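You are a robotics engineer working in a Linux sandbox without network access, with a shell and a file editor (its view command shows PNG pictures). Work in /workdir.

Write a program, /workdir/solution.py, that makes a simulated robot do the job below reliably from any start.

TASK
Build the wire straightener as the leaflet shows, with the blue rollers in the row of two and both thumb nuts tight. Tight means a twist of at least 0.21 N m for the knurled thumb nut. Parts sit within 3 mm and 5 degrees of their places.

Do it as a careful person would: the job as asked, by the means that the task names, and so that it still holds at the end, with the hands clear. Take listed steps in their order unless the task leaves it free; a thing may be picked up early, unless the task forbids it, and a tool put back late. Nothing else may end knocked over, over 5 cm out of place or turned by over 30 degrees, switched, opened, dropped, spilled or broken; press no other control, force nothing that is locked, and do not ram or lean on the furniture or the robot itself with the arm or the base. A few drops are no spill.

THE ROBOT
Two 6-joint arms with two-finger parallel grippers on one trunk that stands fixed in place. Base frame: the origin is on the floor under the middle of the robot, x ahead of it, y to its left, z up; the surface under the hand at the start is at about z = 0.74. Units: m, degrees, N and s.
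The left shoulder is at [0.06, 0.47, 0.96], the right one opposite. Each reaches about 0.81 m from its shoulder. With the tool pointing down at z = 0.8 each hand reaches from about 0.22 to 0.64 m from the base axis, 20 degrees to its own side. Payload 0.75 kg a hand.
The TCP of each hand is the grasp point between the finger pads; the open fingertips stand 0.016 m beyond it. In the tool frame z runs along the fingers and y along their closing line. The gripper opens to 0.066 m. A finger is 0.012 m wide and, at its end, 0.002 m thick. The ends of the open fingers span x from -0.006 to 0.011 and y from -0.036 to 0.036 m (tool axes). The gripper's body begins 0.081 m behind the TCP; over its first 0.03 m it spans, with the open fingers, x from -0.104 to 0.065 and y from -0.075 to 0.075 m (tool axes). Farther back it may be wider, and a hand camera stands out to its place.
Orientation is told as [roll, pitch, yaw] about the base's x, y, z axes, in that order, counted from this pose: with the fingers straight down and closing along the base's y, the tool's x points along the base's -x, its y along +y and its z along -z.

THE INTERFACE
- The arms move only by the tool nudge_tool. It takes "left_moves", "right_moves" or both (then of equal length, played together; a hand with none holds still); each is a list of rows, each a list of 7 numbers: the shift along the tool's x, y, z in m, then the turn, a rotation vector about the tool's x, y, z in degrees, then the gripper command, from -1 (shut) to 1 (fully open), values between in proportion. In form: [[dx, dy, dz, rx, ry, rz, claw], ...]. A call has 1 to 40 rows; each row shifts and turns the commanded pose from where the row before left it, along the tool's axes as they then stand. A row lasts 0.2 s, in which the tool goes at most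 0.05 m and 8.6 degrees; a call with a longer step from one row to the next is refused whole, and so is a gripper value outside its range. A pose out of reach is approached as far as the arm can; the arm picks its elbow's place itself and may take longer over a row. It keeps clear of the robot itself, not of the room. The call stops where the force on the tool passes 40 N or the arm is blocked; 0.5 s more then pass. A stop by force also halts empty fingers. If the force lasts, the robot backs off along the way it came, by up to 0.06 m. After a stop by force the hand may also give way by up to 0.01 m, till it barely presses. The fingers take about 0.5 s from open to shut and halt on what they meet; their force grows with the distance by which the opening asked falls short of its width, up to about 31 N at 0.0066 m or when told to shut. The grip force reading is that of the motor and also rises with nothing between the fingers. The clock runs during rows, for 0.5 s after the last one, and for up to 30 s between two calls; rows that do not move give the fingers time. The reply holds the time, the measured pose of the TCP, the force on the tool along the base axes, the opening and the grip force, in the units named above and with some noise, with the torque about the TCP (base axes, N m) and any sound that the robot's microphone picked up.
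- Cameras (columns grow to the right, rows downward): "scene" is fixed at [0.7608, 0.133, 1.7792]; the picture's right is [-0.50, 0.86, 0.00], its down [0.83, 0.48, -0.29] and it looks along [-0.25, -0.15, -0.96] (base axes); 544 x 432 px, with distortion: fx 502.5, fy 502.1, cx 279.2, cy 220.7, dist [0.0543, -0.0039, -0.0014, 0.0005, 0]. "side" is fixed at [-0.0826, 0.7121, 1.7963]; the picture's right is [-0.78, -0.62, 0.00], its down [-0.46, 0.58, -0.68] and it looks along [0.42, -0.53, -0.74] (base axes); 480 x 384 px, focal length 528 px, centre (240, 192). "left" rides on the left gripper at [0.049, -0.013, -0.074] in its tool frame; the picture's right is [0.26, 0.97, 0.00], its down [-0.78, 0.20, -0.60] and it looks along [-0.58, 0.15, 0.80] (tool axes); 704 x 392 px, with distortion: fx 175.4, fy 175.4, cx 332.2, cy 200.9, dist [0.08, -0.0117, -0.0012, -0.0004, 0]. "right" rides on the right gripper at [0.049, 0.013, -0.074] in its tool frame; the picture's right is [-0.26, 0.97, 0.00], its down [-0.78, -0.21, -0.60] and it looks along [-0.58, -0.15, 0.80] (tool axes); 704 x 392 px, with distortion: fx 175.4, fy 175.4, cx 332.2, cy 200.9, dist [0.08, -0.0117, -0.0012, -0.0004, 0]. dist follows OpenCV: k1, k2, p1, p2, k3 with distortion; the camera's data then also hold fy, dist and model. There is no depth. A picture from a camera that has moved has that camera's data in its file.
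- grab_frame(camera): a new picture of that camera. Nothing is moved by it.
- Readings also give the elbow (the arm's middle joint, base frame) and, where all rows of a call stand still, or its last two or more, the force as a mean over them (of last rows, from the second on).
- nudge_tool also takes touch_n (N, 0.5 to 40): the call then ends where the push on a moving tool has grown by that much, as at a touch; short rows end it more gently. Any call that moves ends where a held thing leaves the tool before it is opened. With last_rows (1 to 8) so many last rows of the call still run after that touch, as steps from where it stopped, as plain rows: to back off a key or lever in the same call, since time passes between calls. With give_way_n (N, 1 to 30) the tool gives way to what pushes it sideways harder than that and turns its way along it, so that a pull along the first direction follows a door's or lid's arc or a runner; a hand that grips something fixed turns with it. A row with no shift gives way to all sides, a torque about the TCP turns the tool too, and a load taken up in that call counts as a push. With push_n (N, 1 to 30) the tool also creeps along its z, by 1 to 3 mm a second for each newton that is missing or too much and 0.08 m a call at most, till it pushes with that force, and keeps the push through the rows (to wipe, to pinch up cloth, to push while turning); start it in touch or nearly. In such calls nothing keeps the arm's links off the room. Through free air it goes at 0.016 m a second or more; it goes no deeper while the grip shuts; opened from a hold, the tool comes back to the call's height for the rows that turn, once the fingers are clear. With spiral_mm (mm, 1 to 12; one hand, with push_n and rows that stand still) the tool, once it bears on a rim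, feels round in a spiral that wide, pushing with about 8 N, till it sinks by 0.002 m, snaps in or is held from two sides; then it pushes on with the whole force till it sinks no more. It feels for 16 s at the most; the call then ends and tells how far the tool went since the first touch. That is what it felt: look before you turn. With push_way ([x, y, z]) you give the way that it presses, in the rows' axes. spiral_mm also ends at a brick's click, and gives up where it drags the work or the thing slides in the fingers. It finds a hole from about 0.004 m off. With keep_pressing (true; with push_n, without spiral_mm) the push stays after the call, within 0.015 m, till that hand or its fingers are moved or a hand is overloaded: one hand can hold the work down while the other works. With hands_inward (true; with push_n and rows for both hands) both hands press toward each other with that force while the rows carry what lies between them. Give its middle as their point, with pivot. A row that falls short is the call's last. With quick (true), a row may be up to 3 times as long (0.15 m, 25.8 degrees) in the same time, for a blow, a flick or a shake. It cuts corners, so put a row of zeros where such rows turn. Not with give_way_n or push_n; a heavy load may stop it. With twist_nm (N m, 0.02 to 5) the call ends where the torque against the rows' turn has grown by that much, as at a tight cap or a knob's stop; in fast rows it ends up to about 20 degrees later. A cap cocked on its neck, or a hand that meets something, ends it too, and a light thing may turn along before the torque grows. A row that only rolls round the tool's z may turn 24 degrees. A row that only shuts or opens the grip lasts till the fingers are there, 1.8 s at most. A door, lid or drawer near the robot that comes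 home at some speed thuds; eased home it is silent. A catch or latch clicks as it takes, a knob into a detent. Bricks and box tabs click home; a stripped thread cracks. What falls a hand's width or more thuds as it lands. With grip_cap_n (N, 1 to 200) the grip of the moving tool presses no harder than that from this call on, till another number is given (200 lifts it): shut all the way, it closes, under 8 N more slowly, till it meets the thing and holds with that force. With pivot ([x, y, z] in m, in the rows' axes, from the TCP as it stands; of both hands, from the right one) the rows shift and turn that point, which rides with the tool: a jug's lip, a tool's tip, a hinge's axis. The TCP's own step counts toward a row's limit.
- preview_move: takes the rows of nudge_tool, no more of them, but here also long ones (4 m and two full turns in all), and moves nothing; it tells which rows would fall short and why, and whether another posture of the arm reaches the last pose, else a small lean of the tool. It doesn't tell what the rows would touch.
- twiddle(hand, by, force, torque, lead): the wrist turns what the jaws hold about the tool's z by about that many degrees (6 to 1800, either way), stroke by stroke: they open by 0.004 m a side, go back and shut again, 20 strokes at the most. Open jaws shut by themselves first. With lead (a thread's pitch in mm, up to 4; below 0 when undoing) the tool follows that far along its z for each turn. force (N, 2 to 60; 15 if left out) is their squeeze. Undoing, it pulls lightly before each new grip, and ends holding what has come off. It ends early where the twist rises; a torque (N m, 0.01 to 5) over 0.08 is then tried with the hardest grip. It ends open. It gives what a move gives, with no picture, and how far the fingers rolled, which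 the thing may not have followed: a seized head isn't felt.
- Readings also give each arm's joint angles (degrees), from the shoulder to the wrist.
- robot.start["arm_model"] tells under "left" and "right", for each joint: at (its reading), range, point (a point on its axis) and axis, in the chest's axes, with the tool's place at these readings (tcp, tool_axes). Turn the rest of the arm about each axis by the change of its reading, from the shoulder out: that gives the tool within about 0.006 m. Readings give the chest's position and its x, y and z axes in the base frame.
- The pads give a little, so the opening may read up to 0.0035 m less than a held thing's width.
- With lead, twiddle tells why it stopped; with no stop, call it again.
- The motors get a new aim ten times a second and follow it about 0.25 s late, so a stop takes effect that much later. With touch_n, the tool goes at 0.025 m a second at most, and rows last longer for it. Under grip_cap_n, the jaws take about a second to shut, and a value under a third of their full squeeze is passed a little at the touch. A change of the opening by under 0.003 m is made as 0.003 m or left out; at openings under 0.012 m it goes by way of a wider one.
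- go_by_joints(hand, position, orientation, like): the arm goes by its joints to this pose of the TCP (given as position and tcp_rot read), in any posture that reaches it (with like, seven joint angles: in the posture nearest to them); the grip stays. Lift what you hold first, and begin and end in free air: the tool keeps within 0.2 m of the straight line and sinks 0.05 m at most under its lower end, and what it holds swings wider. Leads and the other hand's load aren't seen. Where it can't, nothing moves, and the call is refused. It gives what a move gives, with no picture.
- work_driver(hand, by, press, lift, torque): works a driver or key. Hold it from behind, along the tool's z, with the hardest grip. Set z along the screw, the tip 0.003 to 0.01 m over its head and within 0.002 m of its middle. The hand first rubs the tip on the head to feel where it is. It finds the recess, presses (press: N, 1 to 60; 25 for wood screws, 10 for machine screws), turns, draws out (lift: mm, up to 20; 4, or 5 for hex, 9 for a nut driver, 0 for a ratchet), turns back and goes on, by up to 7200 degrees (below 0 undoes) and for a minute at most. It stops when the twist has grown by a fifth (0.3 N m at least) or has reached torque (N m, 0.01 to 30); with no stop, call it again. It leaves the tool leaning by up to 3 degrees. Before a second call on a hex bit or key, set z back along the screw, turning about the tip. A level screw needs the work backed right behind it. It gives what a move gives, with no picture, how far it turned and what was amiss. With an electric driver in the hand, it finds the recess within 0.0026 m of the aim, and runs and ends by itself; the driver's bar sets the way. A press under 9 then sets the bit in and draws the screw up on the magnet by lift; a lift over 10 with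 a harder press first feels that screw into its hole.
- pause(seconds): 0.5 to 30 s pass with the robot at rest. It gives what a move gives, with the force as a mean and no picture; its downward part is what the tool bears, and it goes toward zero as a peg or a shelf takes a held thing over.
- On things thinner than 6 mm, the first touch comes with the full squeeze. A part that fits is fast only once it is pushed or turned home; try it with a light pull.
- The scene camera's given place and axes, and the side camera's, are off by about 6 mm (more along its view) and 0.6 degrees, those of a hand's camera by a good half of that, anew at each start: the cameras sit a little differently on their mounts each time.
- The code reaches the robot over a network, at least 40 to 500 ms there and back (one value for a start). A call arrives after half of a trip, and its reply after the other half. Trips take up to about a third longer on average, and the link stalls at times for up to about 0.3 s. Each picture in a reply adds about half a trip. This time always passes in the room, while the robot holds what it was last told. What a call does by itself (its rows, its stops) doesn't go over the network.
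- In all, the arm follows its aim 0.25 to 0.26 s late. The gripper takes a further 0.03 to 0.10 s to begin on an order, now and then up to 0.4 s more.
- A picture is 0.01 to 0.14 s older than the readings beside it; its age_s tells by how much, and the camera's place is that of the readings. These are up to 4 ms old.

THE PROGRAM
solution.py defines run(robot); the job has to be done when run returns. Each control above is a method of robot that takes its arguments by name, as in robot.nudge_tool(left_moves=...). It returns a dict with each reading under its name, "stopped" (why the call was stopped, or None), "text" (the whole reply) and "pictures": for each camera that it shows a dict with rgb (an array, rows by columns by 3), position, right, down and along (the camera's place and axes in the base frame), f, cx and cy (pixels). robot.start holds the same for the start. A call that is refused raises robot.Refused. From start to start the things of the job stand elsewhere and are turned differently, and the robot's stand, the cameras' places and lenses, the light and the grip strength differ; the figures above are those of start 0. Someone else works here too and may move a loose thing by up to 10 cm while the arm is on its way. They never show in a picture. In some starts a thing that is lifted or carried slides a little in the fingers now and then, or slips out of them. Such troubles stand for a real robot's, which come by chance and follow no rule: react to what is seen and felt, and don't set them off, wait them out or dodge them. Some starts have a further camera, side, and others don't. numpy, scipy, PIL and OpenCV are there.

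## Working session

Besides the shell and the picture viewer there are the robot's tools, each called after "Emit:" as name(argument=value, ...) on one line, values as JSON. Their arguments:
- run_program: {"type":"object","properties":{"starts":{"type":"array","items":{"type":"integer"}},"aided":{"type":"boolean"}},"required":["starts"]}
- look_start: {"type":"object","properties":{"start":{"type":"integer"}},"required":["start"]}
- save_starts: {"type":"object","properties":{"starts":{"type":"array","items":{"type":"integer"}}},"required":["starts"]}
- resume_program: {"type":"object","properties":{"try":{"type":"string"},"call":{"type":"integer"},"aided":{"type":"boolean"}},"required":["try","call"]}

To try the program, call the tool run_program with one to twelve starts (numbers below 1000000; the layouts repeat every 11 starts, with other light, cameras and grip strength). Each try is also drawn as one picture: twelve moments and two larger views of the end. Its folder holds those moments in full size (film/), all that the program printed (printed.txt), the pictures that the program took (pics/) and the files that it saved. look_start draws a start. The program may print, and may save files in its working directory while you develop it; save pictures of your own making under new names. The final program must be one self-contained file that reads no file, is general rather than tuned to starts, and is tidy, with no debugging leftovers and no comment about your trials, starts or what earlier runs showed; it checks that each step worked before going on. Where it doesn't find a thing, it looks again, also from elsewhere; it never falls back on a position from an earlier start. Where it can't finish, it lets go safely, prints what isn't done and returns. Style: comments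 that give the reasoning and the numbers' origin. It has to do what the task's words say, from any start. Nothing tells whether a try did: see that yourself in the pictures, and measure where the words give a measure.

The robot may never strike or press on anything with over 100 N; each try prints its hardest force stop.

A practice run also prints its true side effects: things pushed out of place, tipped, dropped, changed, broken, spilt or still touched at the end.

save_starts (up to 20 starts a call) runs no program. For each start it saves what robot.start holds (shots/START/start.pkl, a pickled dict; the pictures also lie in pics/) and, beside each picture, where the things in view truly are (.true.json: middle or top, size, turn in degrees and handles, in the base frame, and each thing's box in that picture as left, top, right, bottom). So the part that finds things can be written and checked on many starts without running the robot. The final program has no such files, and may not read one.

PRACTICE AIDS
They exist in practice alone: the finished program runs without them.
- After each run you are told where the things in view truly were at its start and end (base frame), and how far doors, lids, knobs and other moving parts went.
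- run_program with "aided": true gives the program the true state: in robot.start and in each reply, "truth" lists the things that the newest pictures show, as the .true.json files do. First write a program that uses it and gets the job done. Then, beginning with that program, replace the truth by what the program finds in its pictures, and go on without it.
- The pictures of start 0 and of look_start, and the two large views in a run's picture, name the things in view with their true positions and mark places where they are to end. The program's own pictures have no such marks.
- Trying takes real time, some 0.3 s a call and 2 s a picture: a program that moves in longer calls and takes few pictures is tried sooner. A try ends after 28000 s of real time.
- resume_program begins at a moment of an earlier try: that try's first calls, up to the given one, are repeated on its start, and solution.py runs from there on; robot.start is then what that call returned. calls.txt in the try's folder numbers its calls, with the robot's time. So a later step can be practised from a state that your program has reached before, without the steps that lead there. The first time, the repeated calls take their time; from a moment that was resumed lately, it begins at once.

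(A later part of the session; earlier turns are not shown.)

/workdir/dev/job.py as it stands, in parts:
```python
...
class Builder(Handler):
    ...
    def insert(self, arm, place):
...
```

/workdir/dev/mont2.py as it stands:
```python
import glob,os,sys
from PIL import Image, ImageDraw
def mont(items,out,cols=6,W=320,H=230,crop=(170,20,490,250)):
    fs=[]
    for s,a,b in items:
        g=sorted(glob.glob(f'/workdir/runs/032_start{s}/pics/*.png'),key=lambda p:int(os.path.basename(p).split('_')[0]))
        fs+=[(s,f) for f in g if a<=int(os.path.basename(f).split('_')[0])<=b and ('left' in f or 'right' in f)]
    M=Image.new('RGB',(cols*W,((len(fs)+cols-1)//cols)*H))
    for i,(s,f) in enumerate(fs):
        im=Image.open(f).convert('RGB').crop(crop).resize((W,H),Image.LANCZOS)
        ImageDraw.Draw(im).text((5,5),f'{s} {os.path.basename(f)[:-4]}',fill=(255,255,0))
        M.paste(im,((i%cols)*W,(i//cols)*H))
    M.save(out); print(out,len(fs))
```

View /workdir/v/ev102.png

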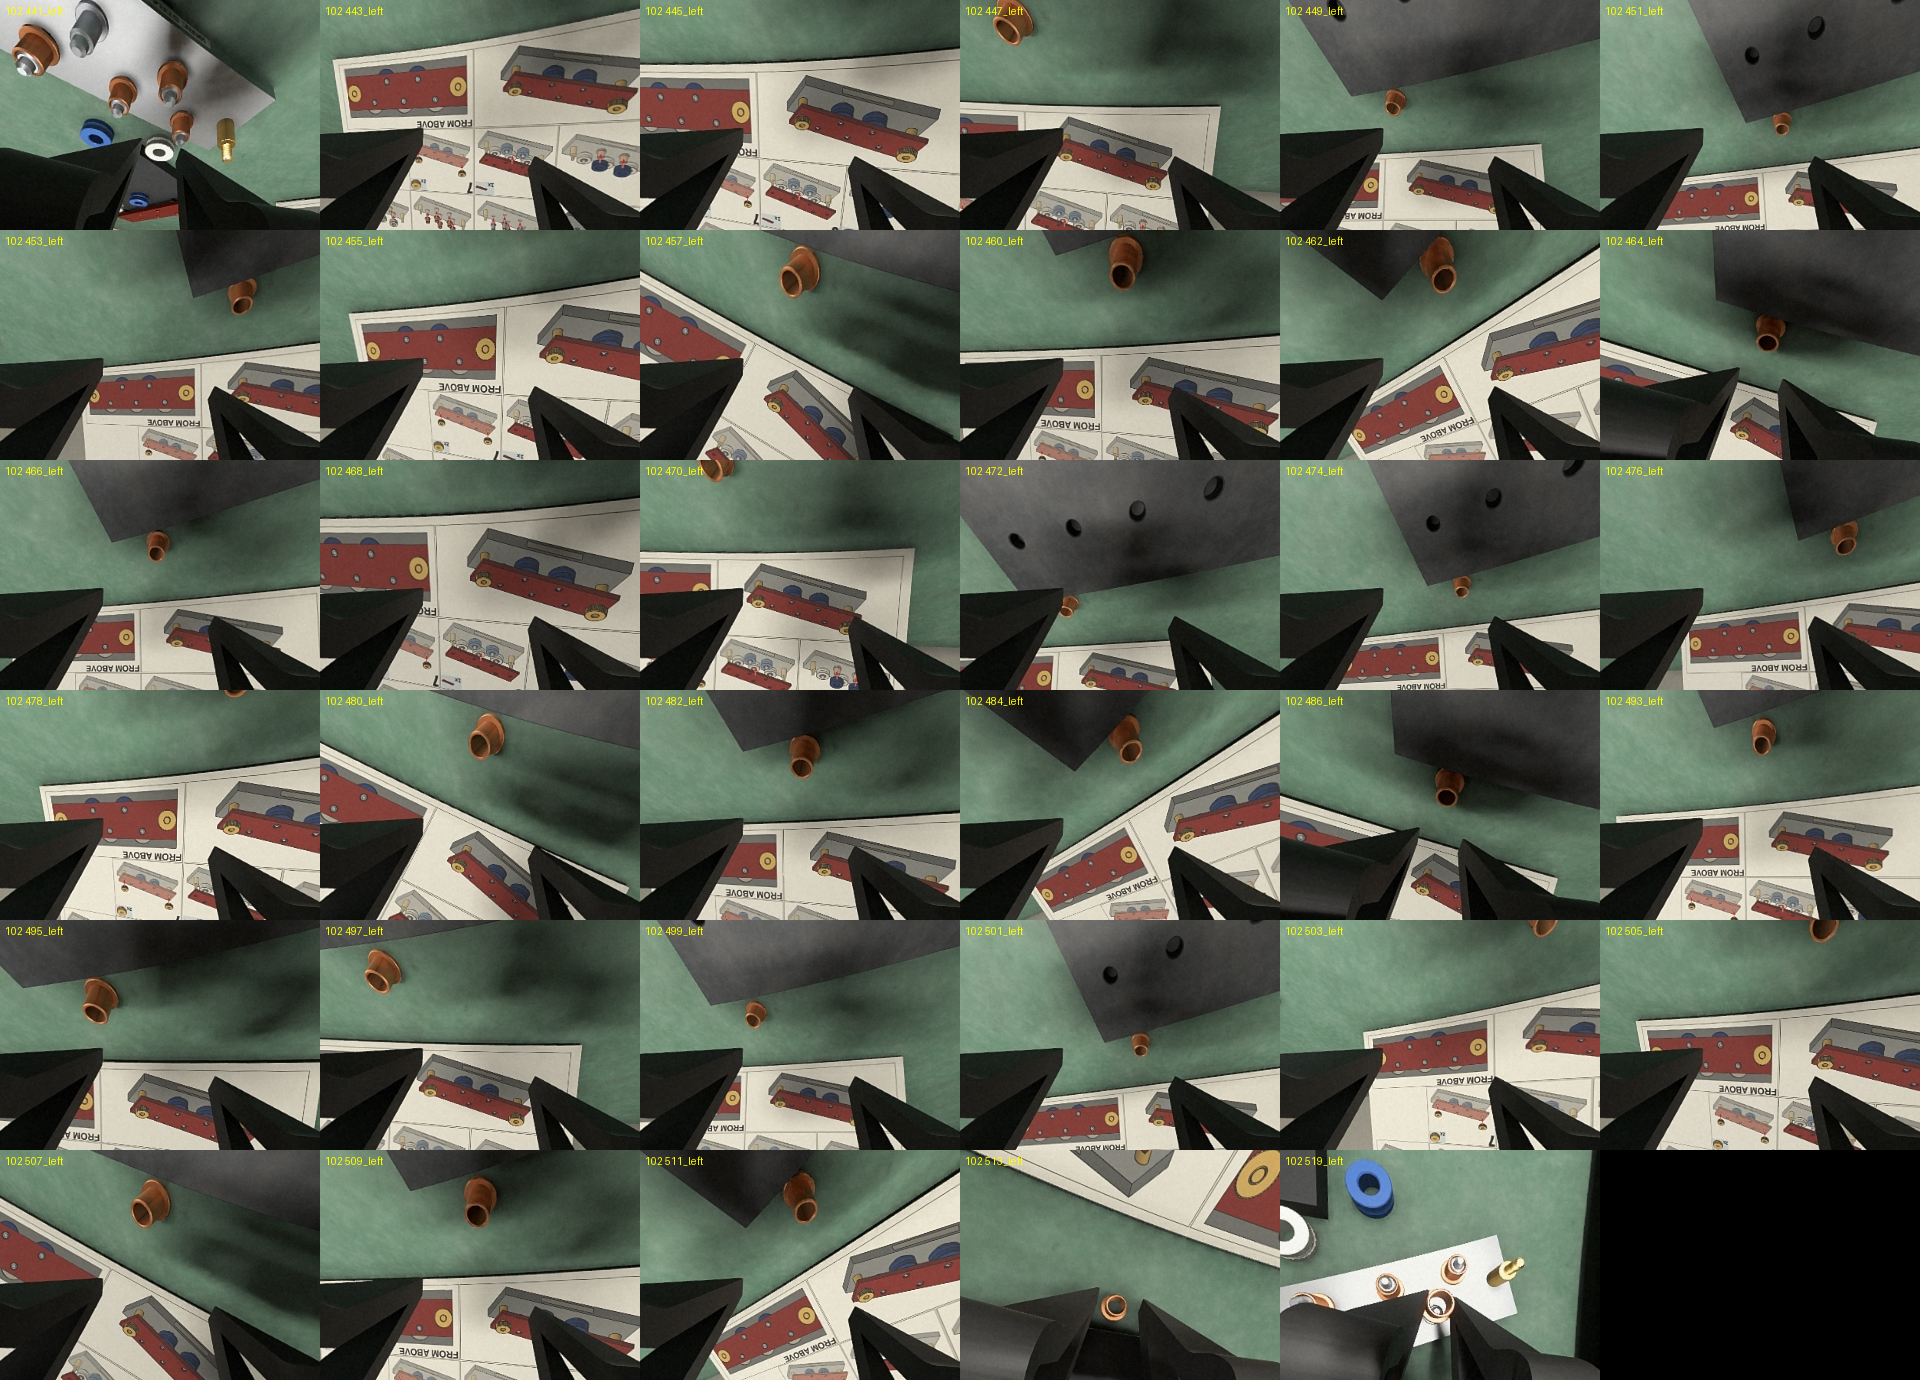

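View /workdir/v/ev103.png

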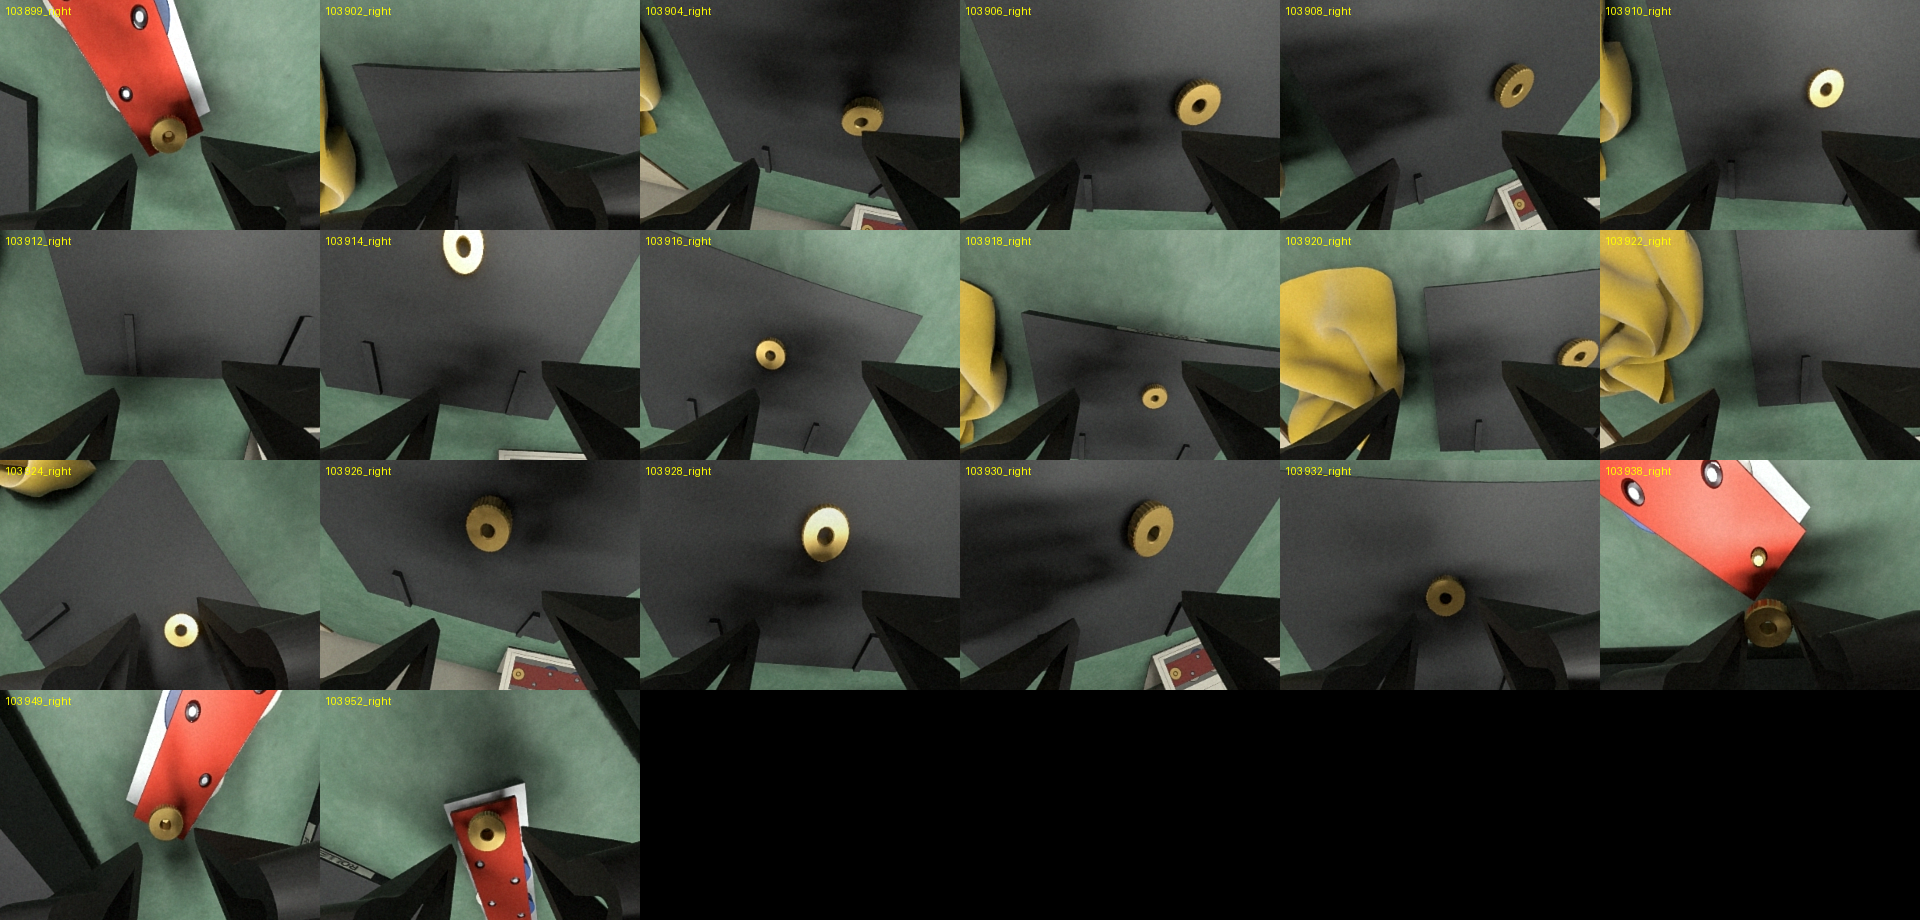

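View /workdir/v/ev107.png

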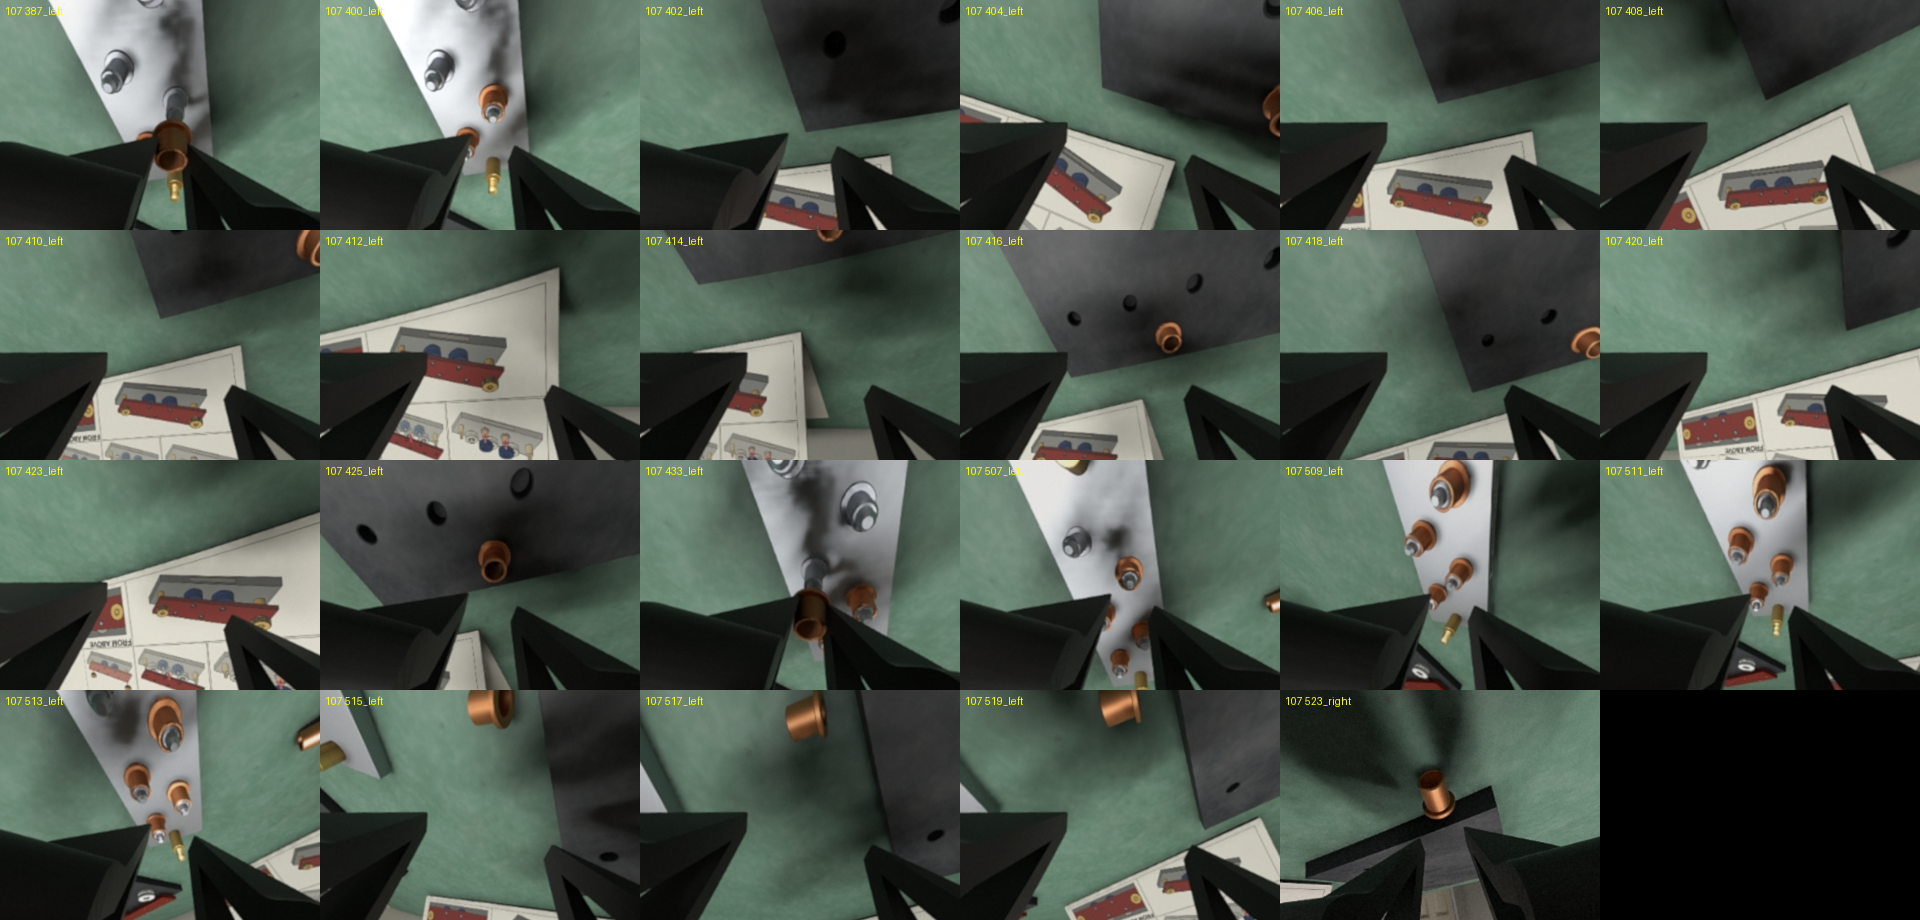

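```bash
cd /workdir; python3 - <<'E'
import sys; sys.path.insert(0,'/workdir/dev')
from mont2 import mont
mont([(98,476,520),(104,180,222),(103,283,325)],'/workdir/v/evA.png')
mont([(104,258,295),(104,400,442),(105,442,475),(105,530,565)],'/workdir/v/evB.png')
mont([(106,640,1160)],'/workdir/v/evC.png')
E
```

```text
/workdir/v/evA.png 33
/workdir/v/evB.png 36
/workdir/v/evC.png 15
```

View /workdir/v/evA.png

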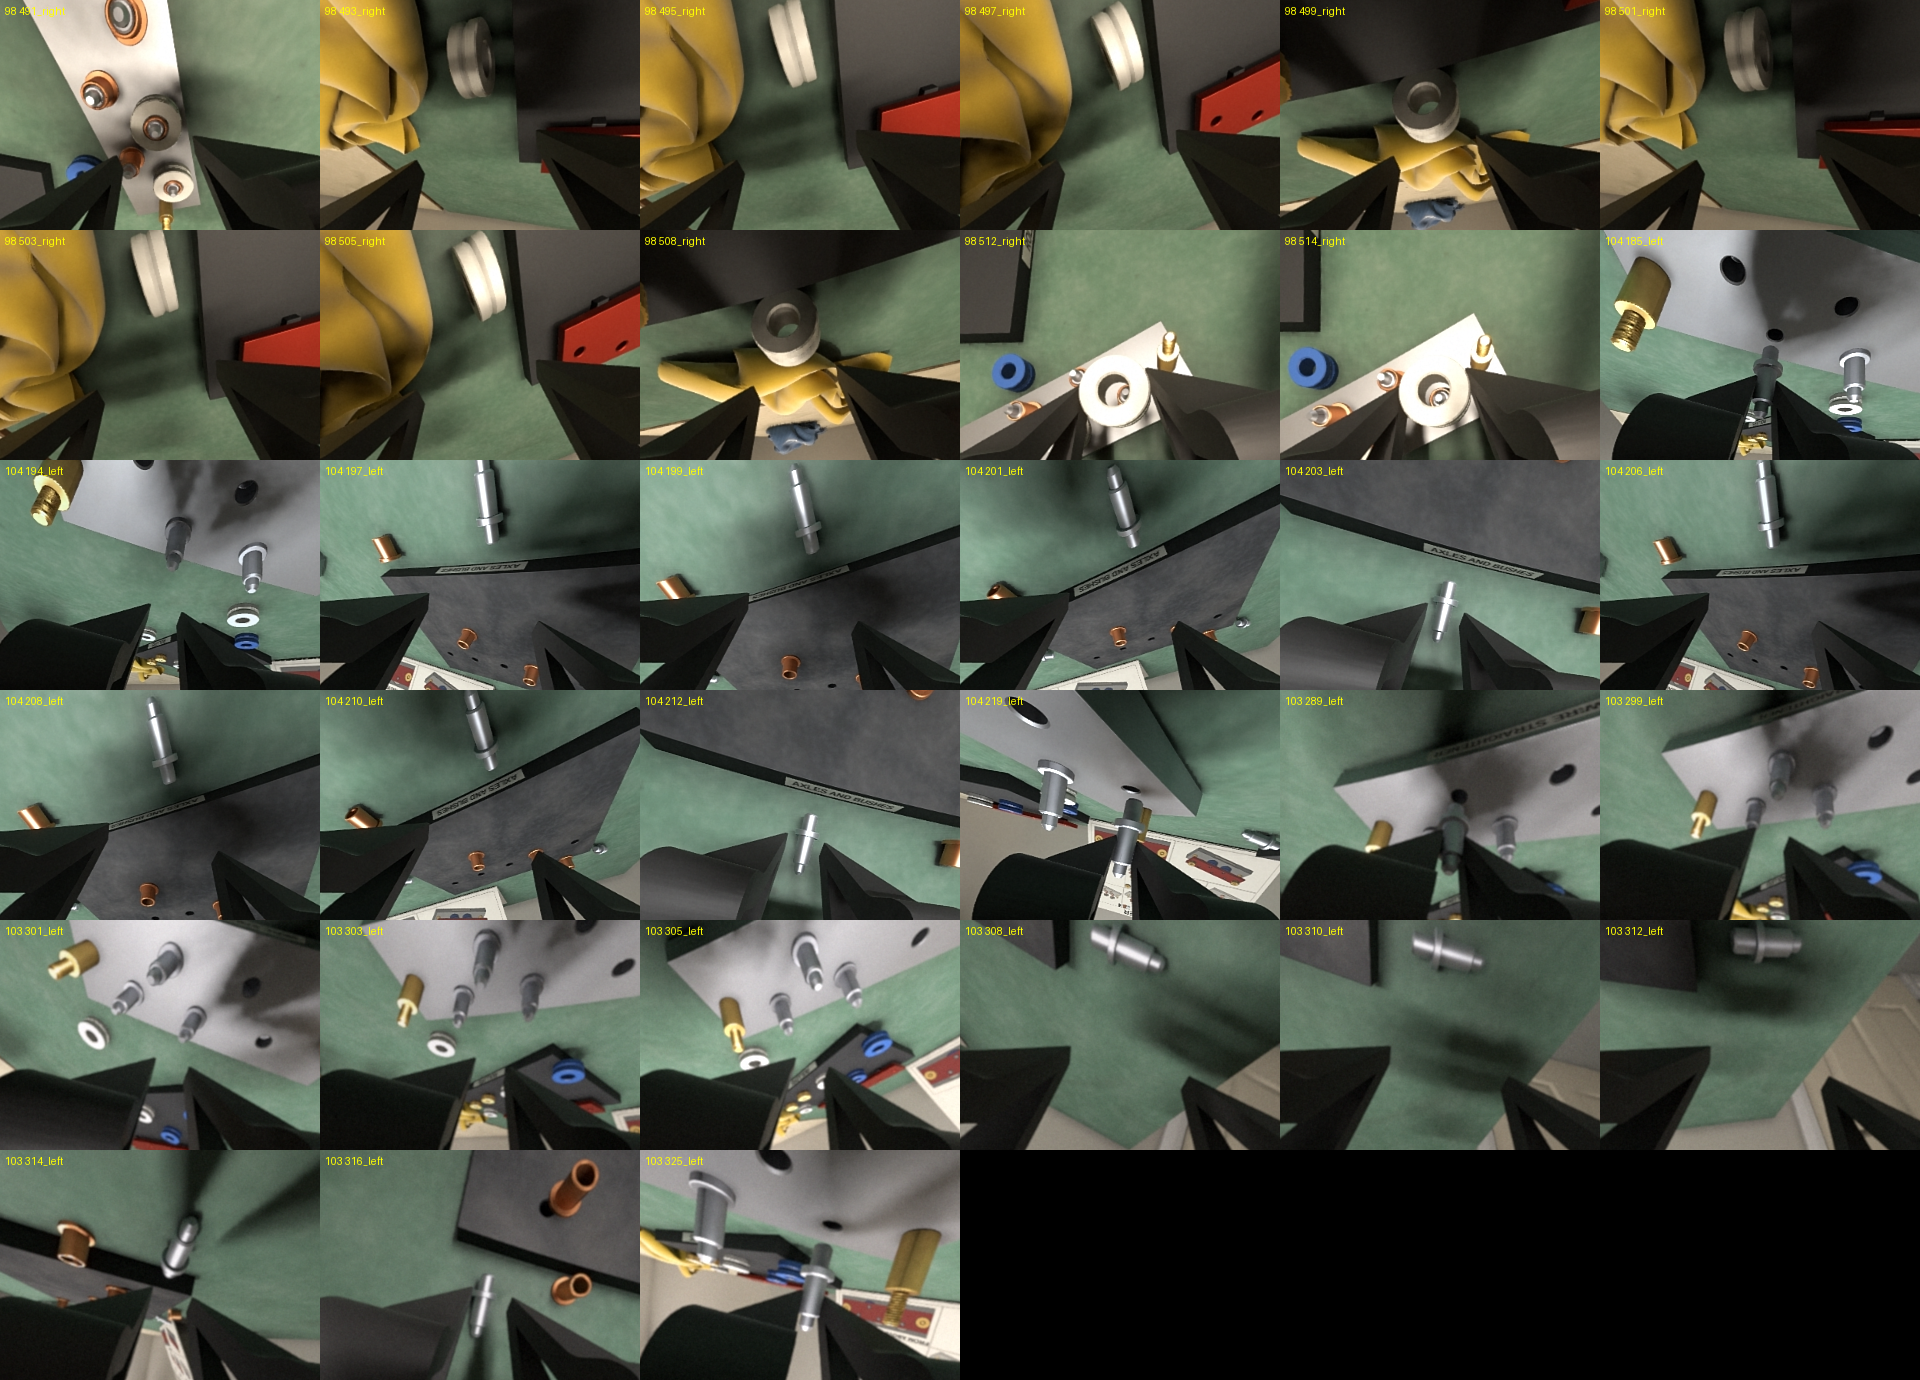

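View /workdir/v/evB.png

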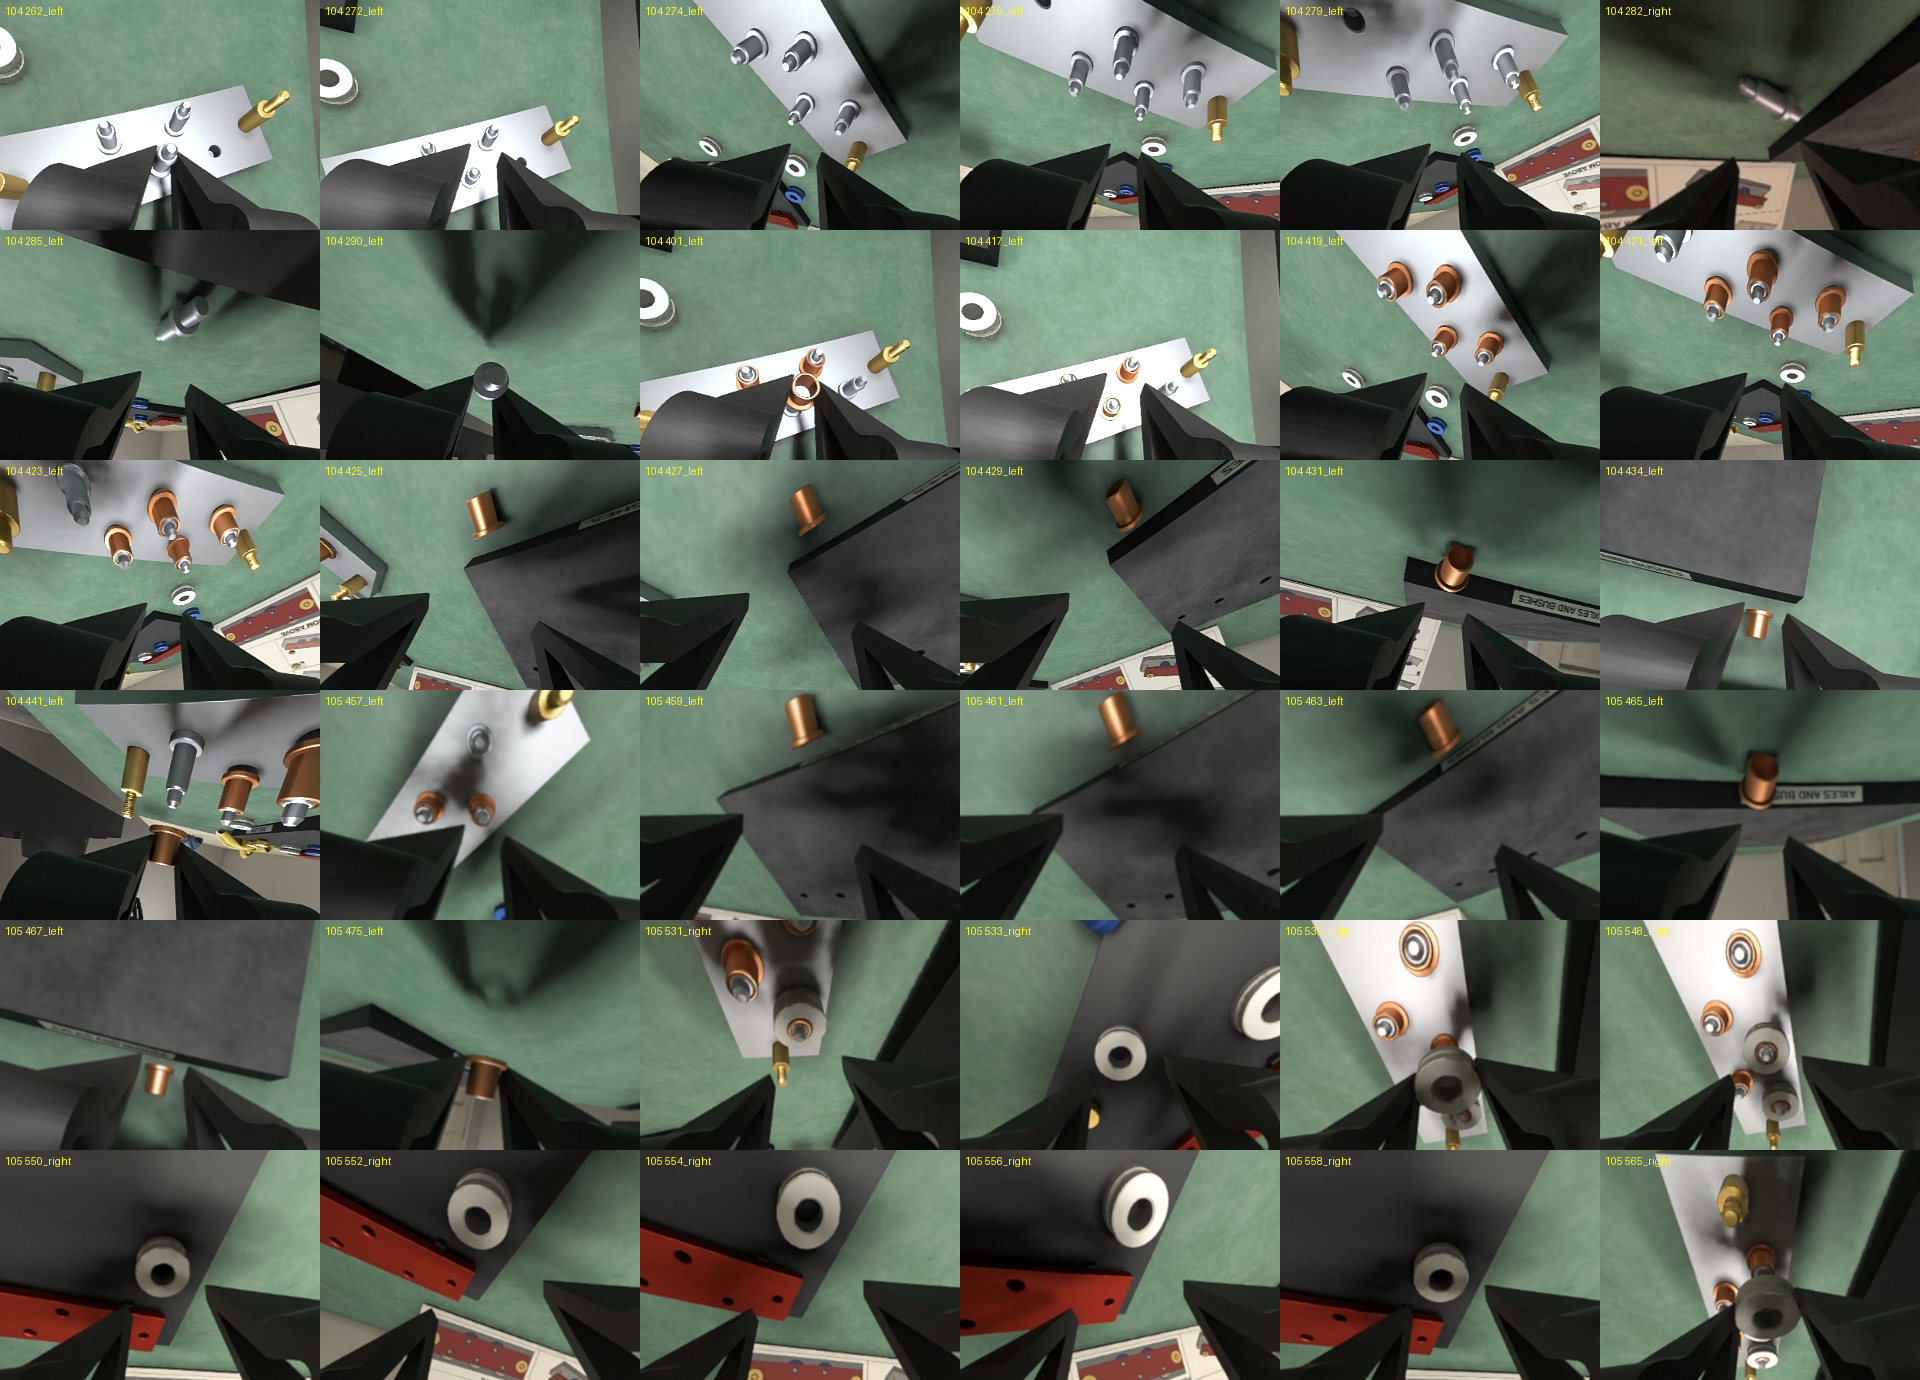

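View /workdir/v/evC.png

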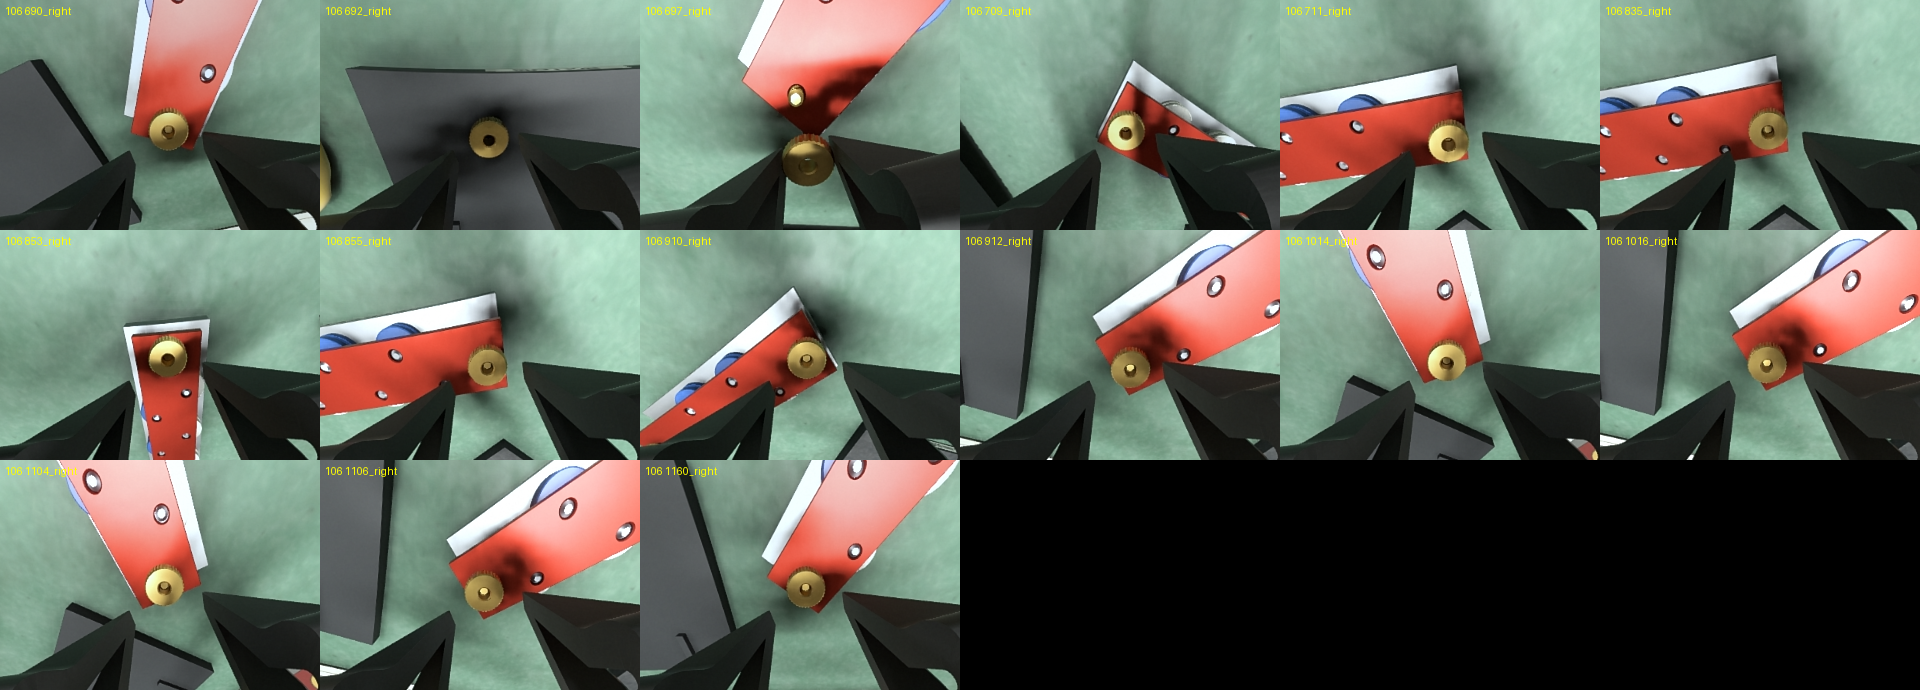

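```bash
cd /workdir; for s in $(seq 97 108); do cmp solution.py runs/032_start$s/solution.py; done; echo compared; python3 -m py_compile solution.py && echo compiles; grep -nE "open\(|truth|pickle|imwrite|\.save|imread|np\.load|TODO|debug|[Tt]rial|earlier run|start [0-9]" solution.py; grep -nE "^(import|from) |print\(" solution.py; sed -n 1,30p solution.py
```

```text
compared
compiles
17:import itertools
18:from collections import namedtuple
19:from functools import cached_property, lru_cache
21:import cv2
22:import numpy as np
23:from scipy.spatial.transform import Rotation
2060:                print(f'The {arm.side} hand was not cleared: {trouble}.')
2064:        print(f'Not done: {", ".join(undone)}.' if undone else 'The straightener is built and both thumb nuts are tight.')
2333:        print(f'Stopped: {trouble}.')
"""Builds the wire straightener from its leaflet.

1. Survey. A fixed camera gives the rough places of the base, the plate, the trays and the leaflet.
   Each hand then looks at the base from several sides, which tells where the hand truly is (the
   readings are some millimetres and degrees off), and over its half of the table for the parts.
   Every thing is found by fitting its model's edges and colour to the pictures.
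2. The base is towed by a post to where both hands can stand over it.
3. The leaflet's steps: five axles, five bushes, three white and two blue rollers, the red plate and
   the two thumb nuts. A part is looked at again just before the grasp, measured in the fingers in the
   same picture as the base, felt down onto its seat, and counted only once it is seen there. A part
   that lies badly is first stood up on the table.
4. Each nut is run down, has to pass a twist test, and is then turned until the pads slip.

Whatever goes wrong (a part slides, falls or has been moved) leads to a new look and a new plan.
Lengths are in metres and angles in radians, unless a name or comment says degrees.
"""
import itertools
from collections import namedtuple
from functools import cached_property, lru_cache

import cv2
import numpy as np
from scipy.spatial.transform import Rotation

cv2.setNumThreads(1)
EZ = np.array([0.0, 0.0, 1.0])
rad, deg, norm = np.radians, np.degrees, np.linalg.norm


# ============================================================================ geometry
```

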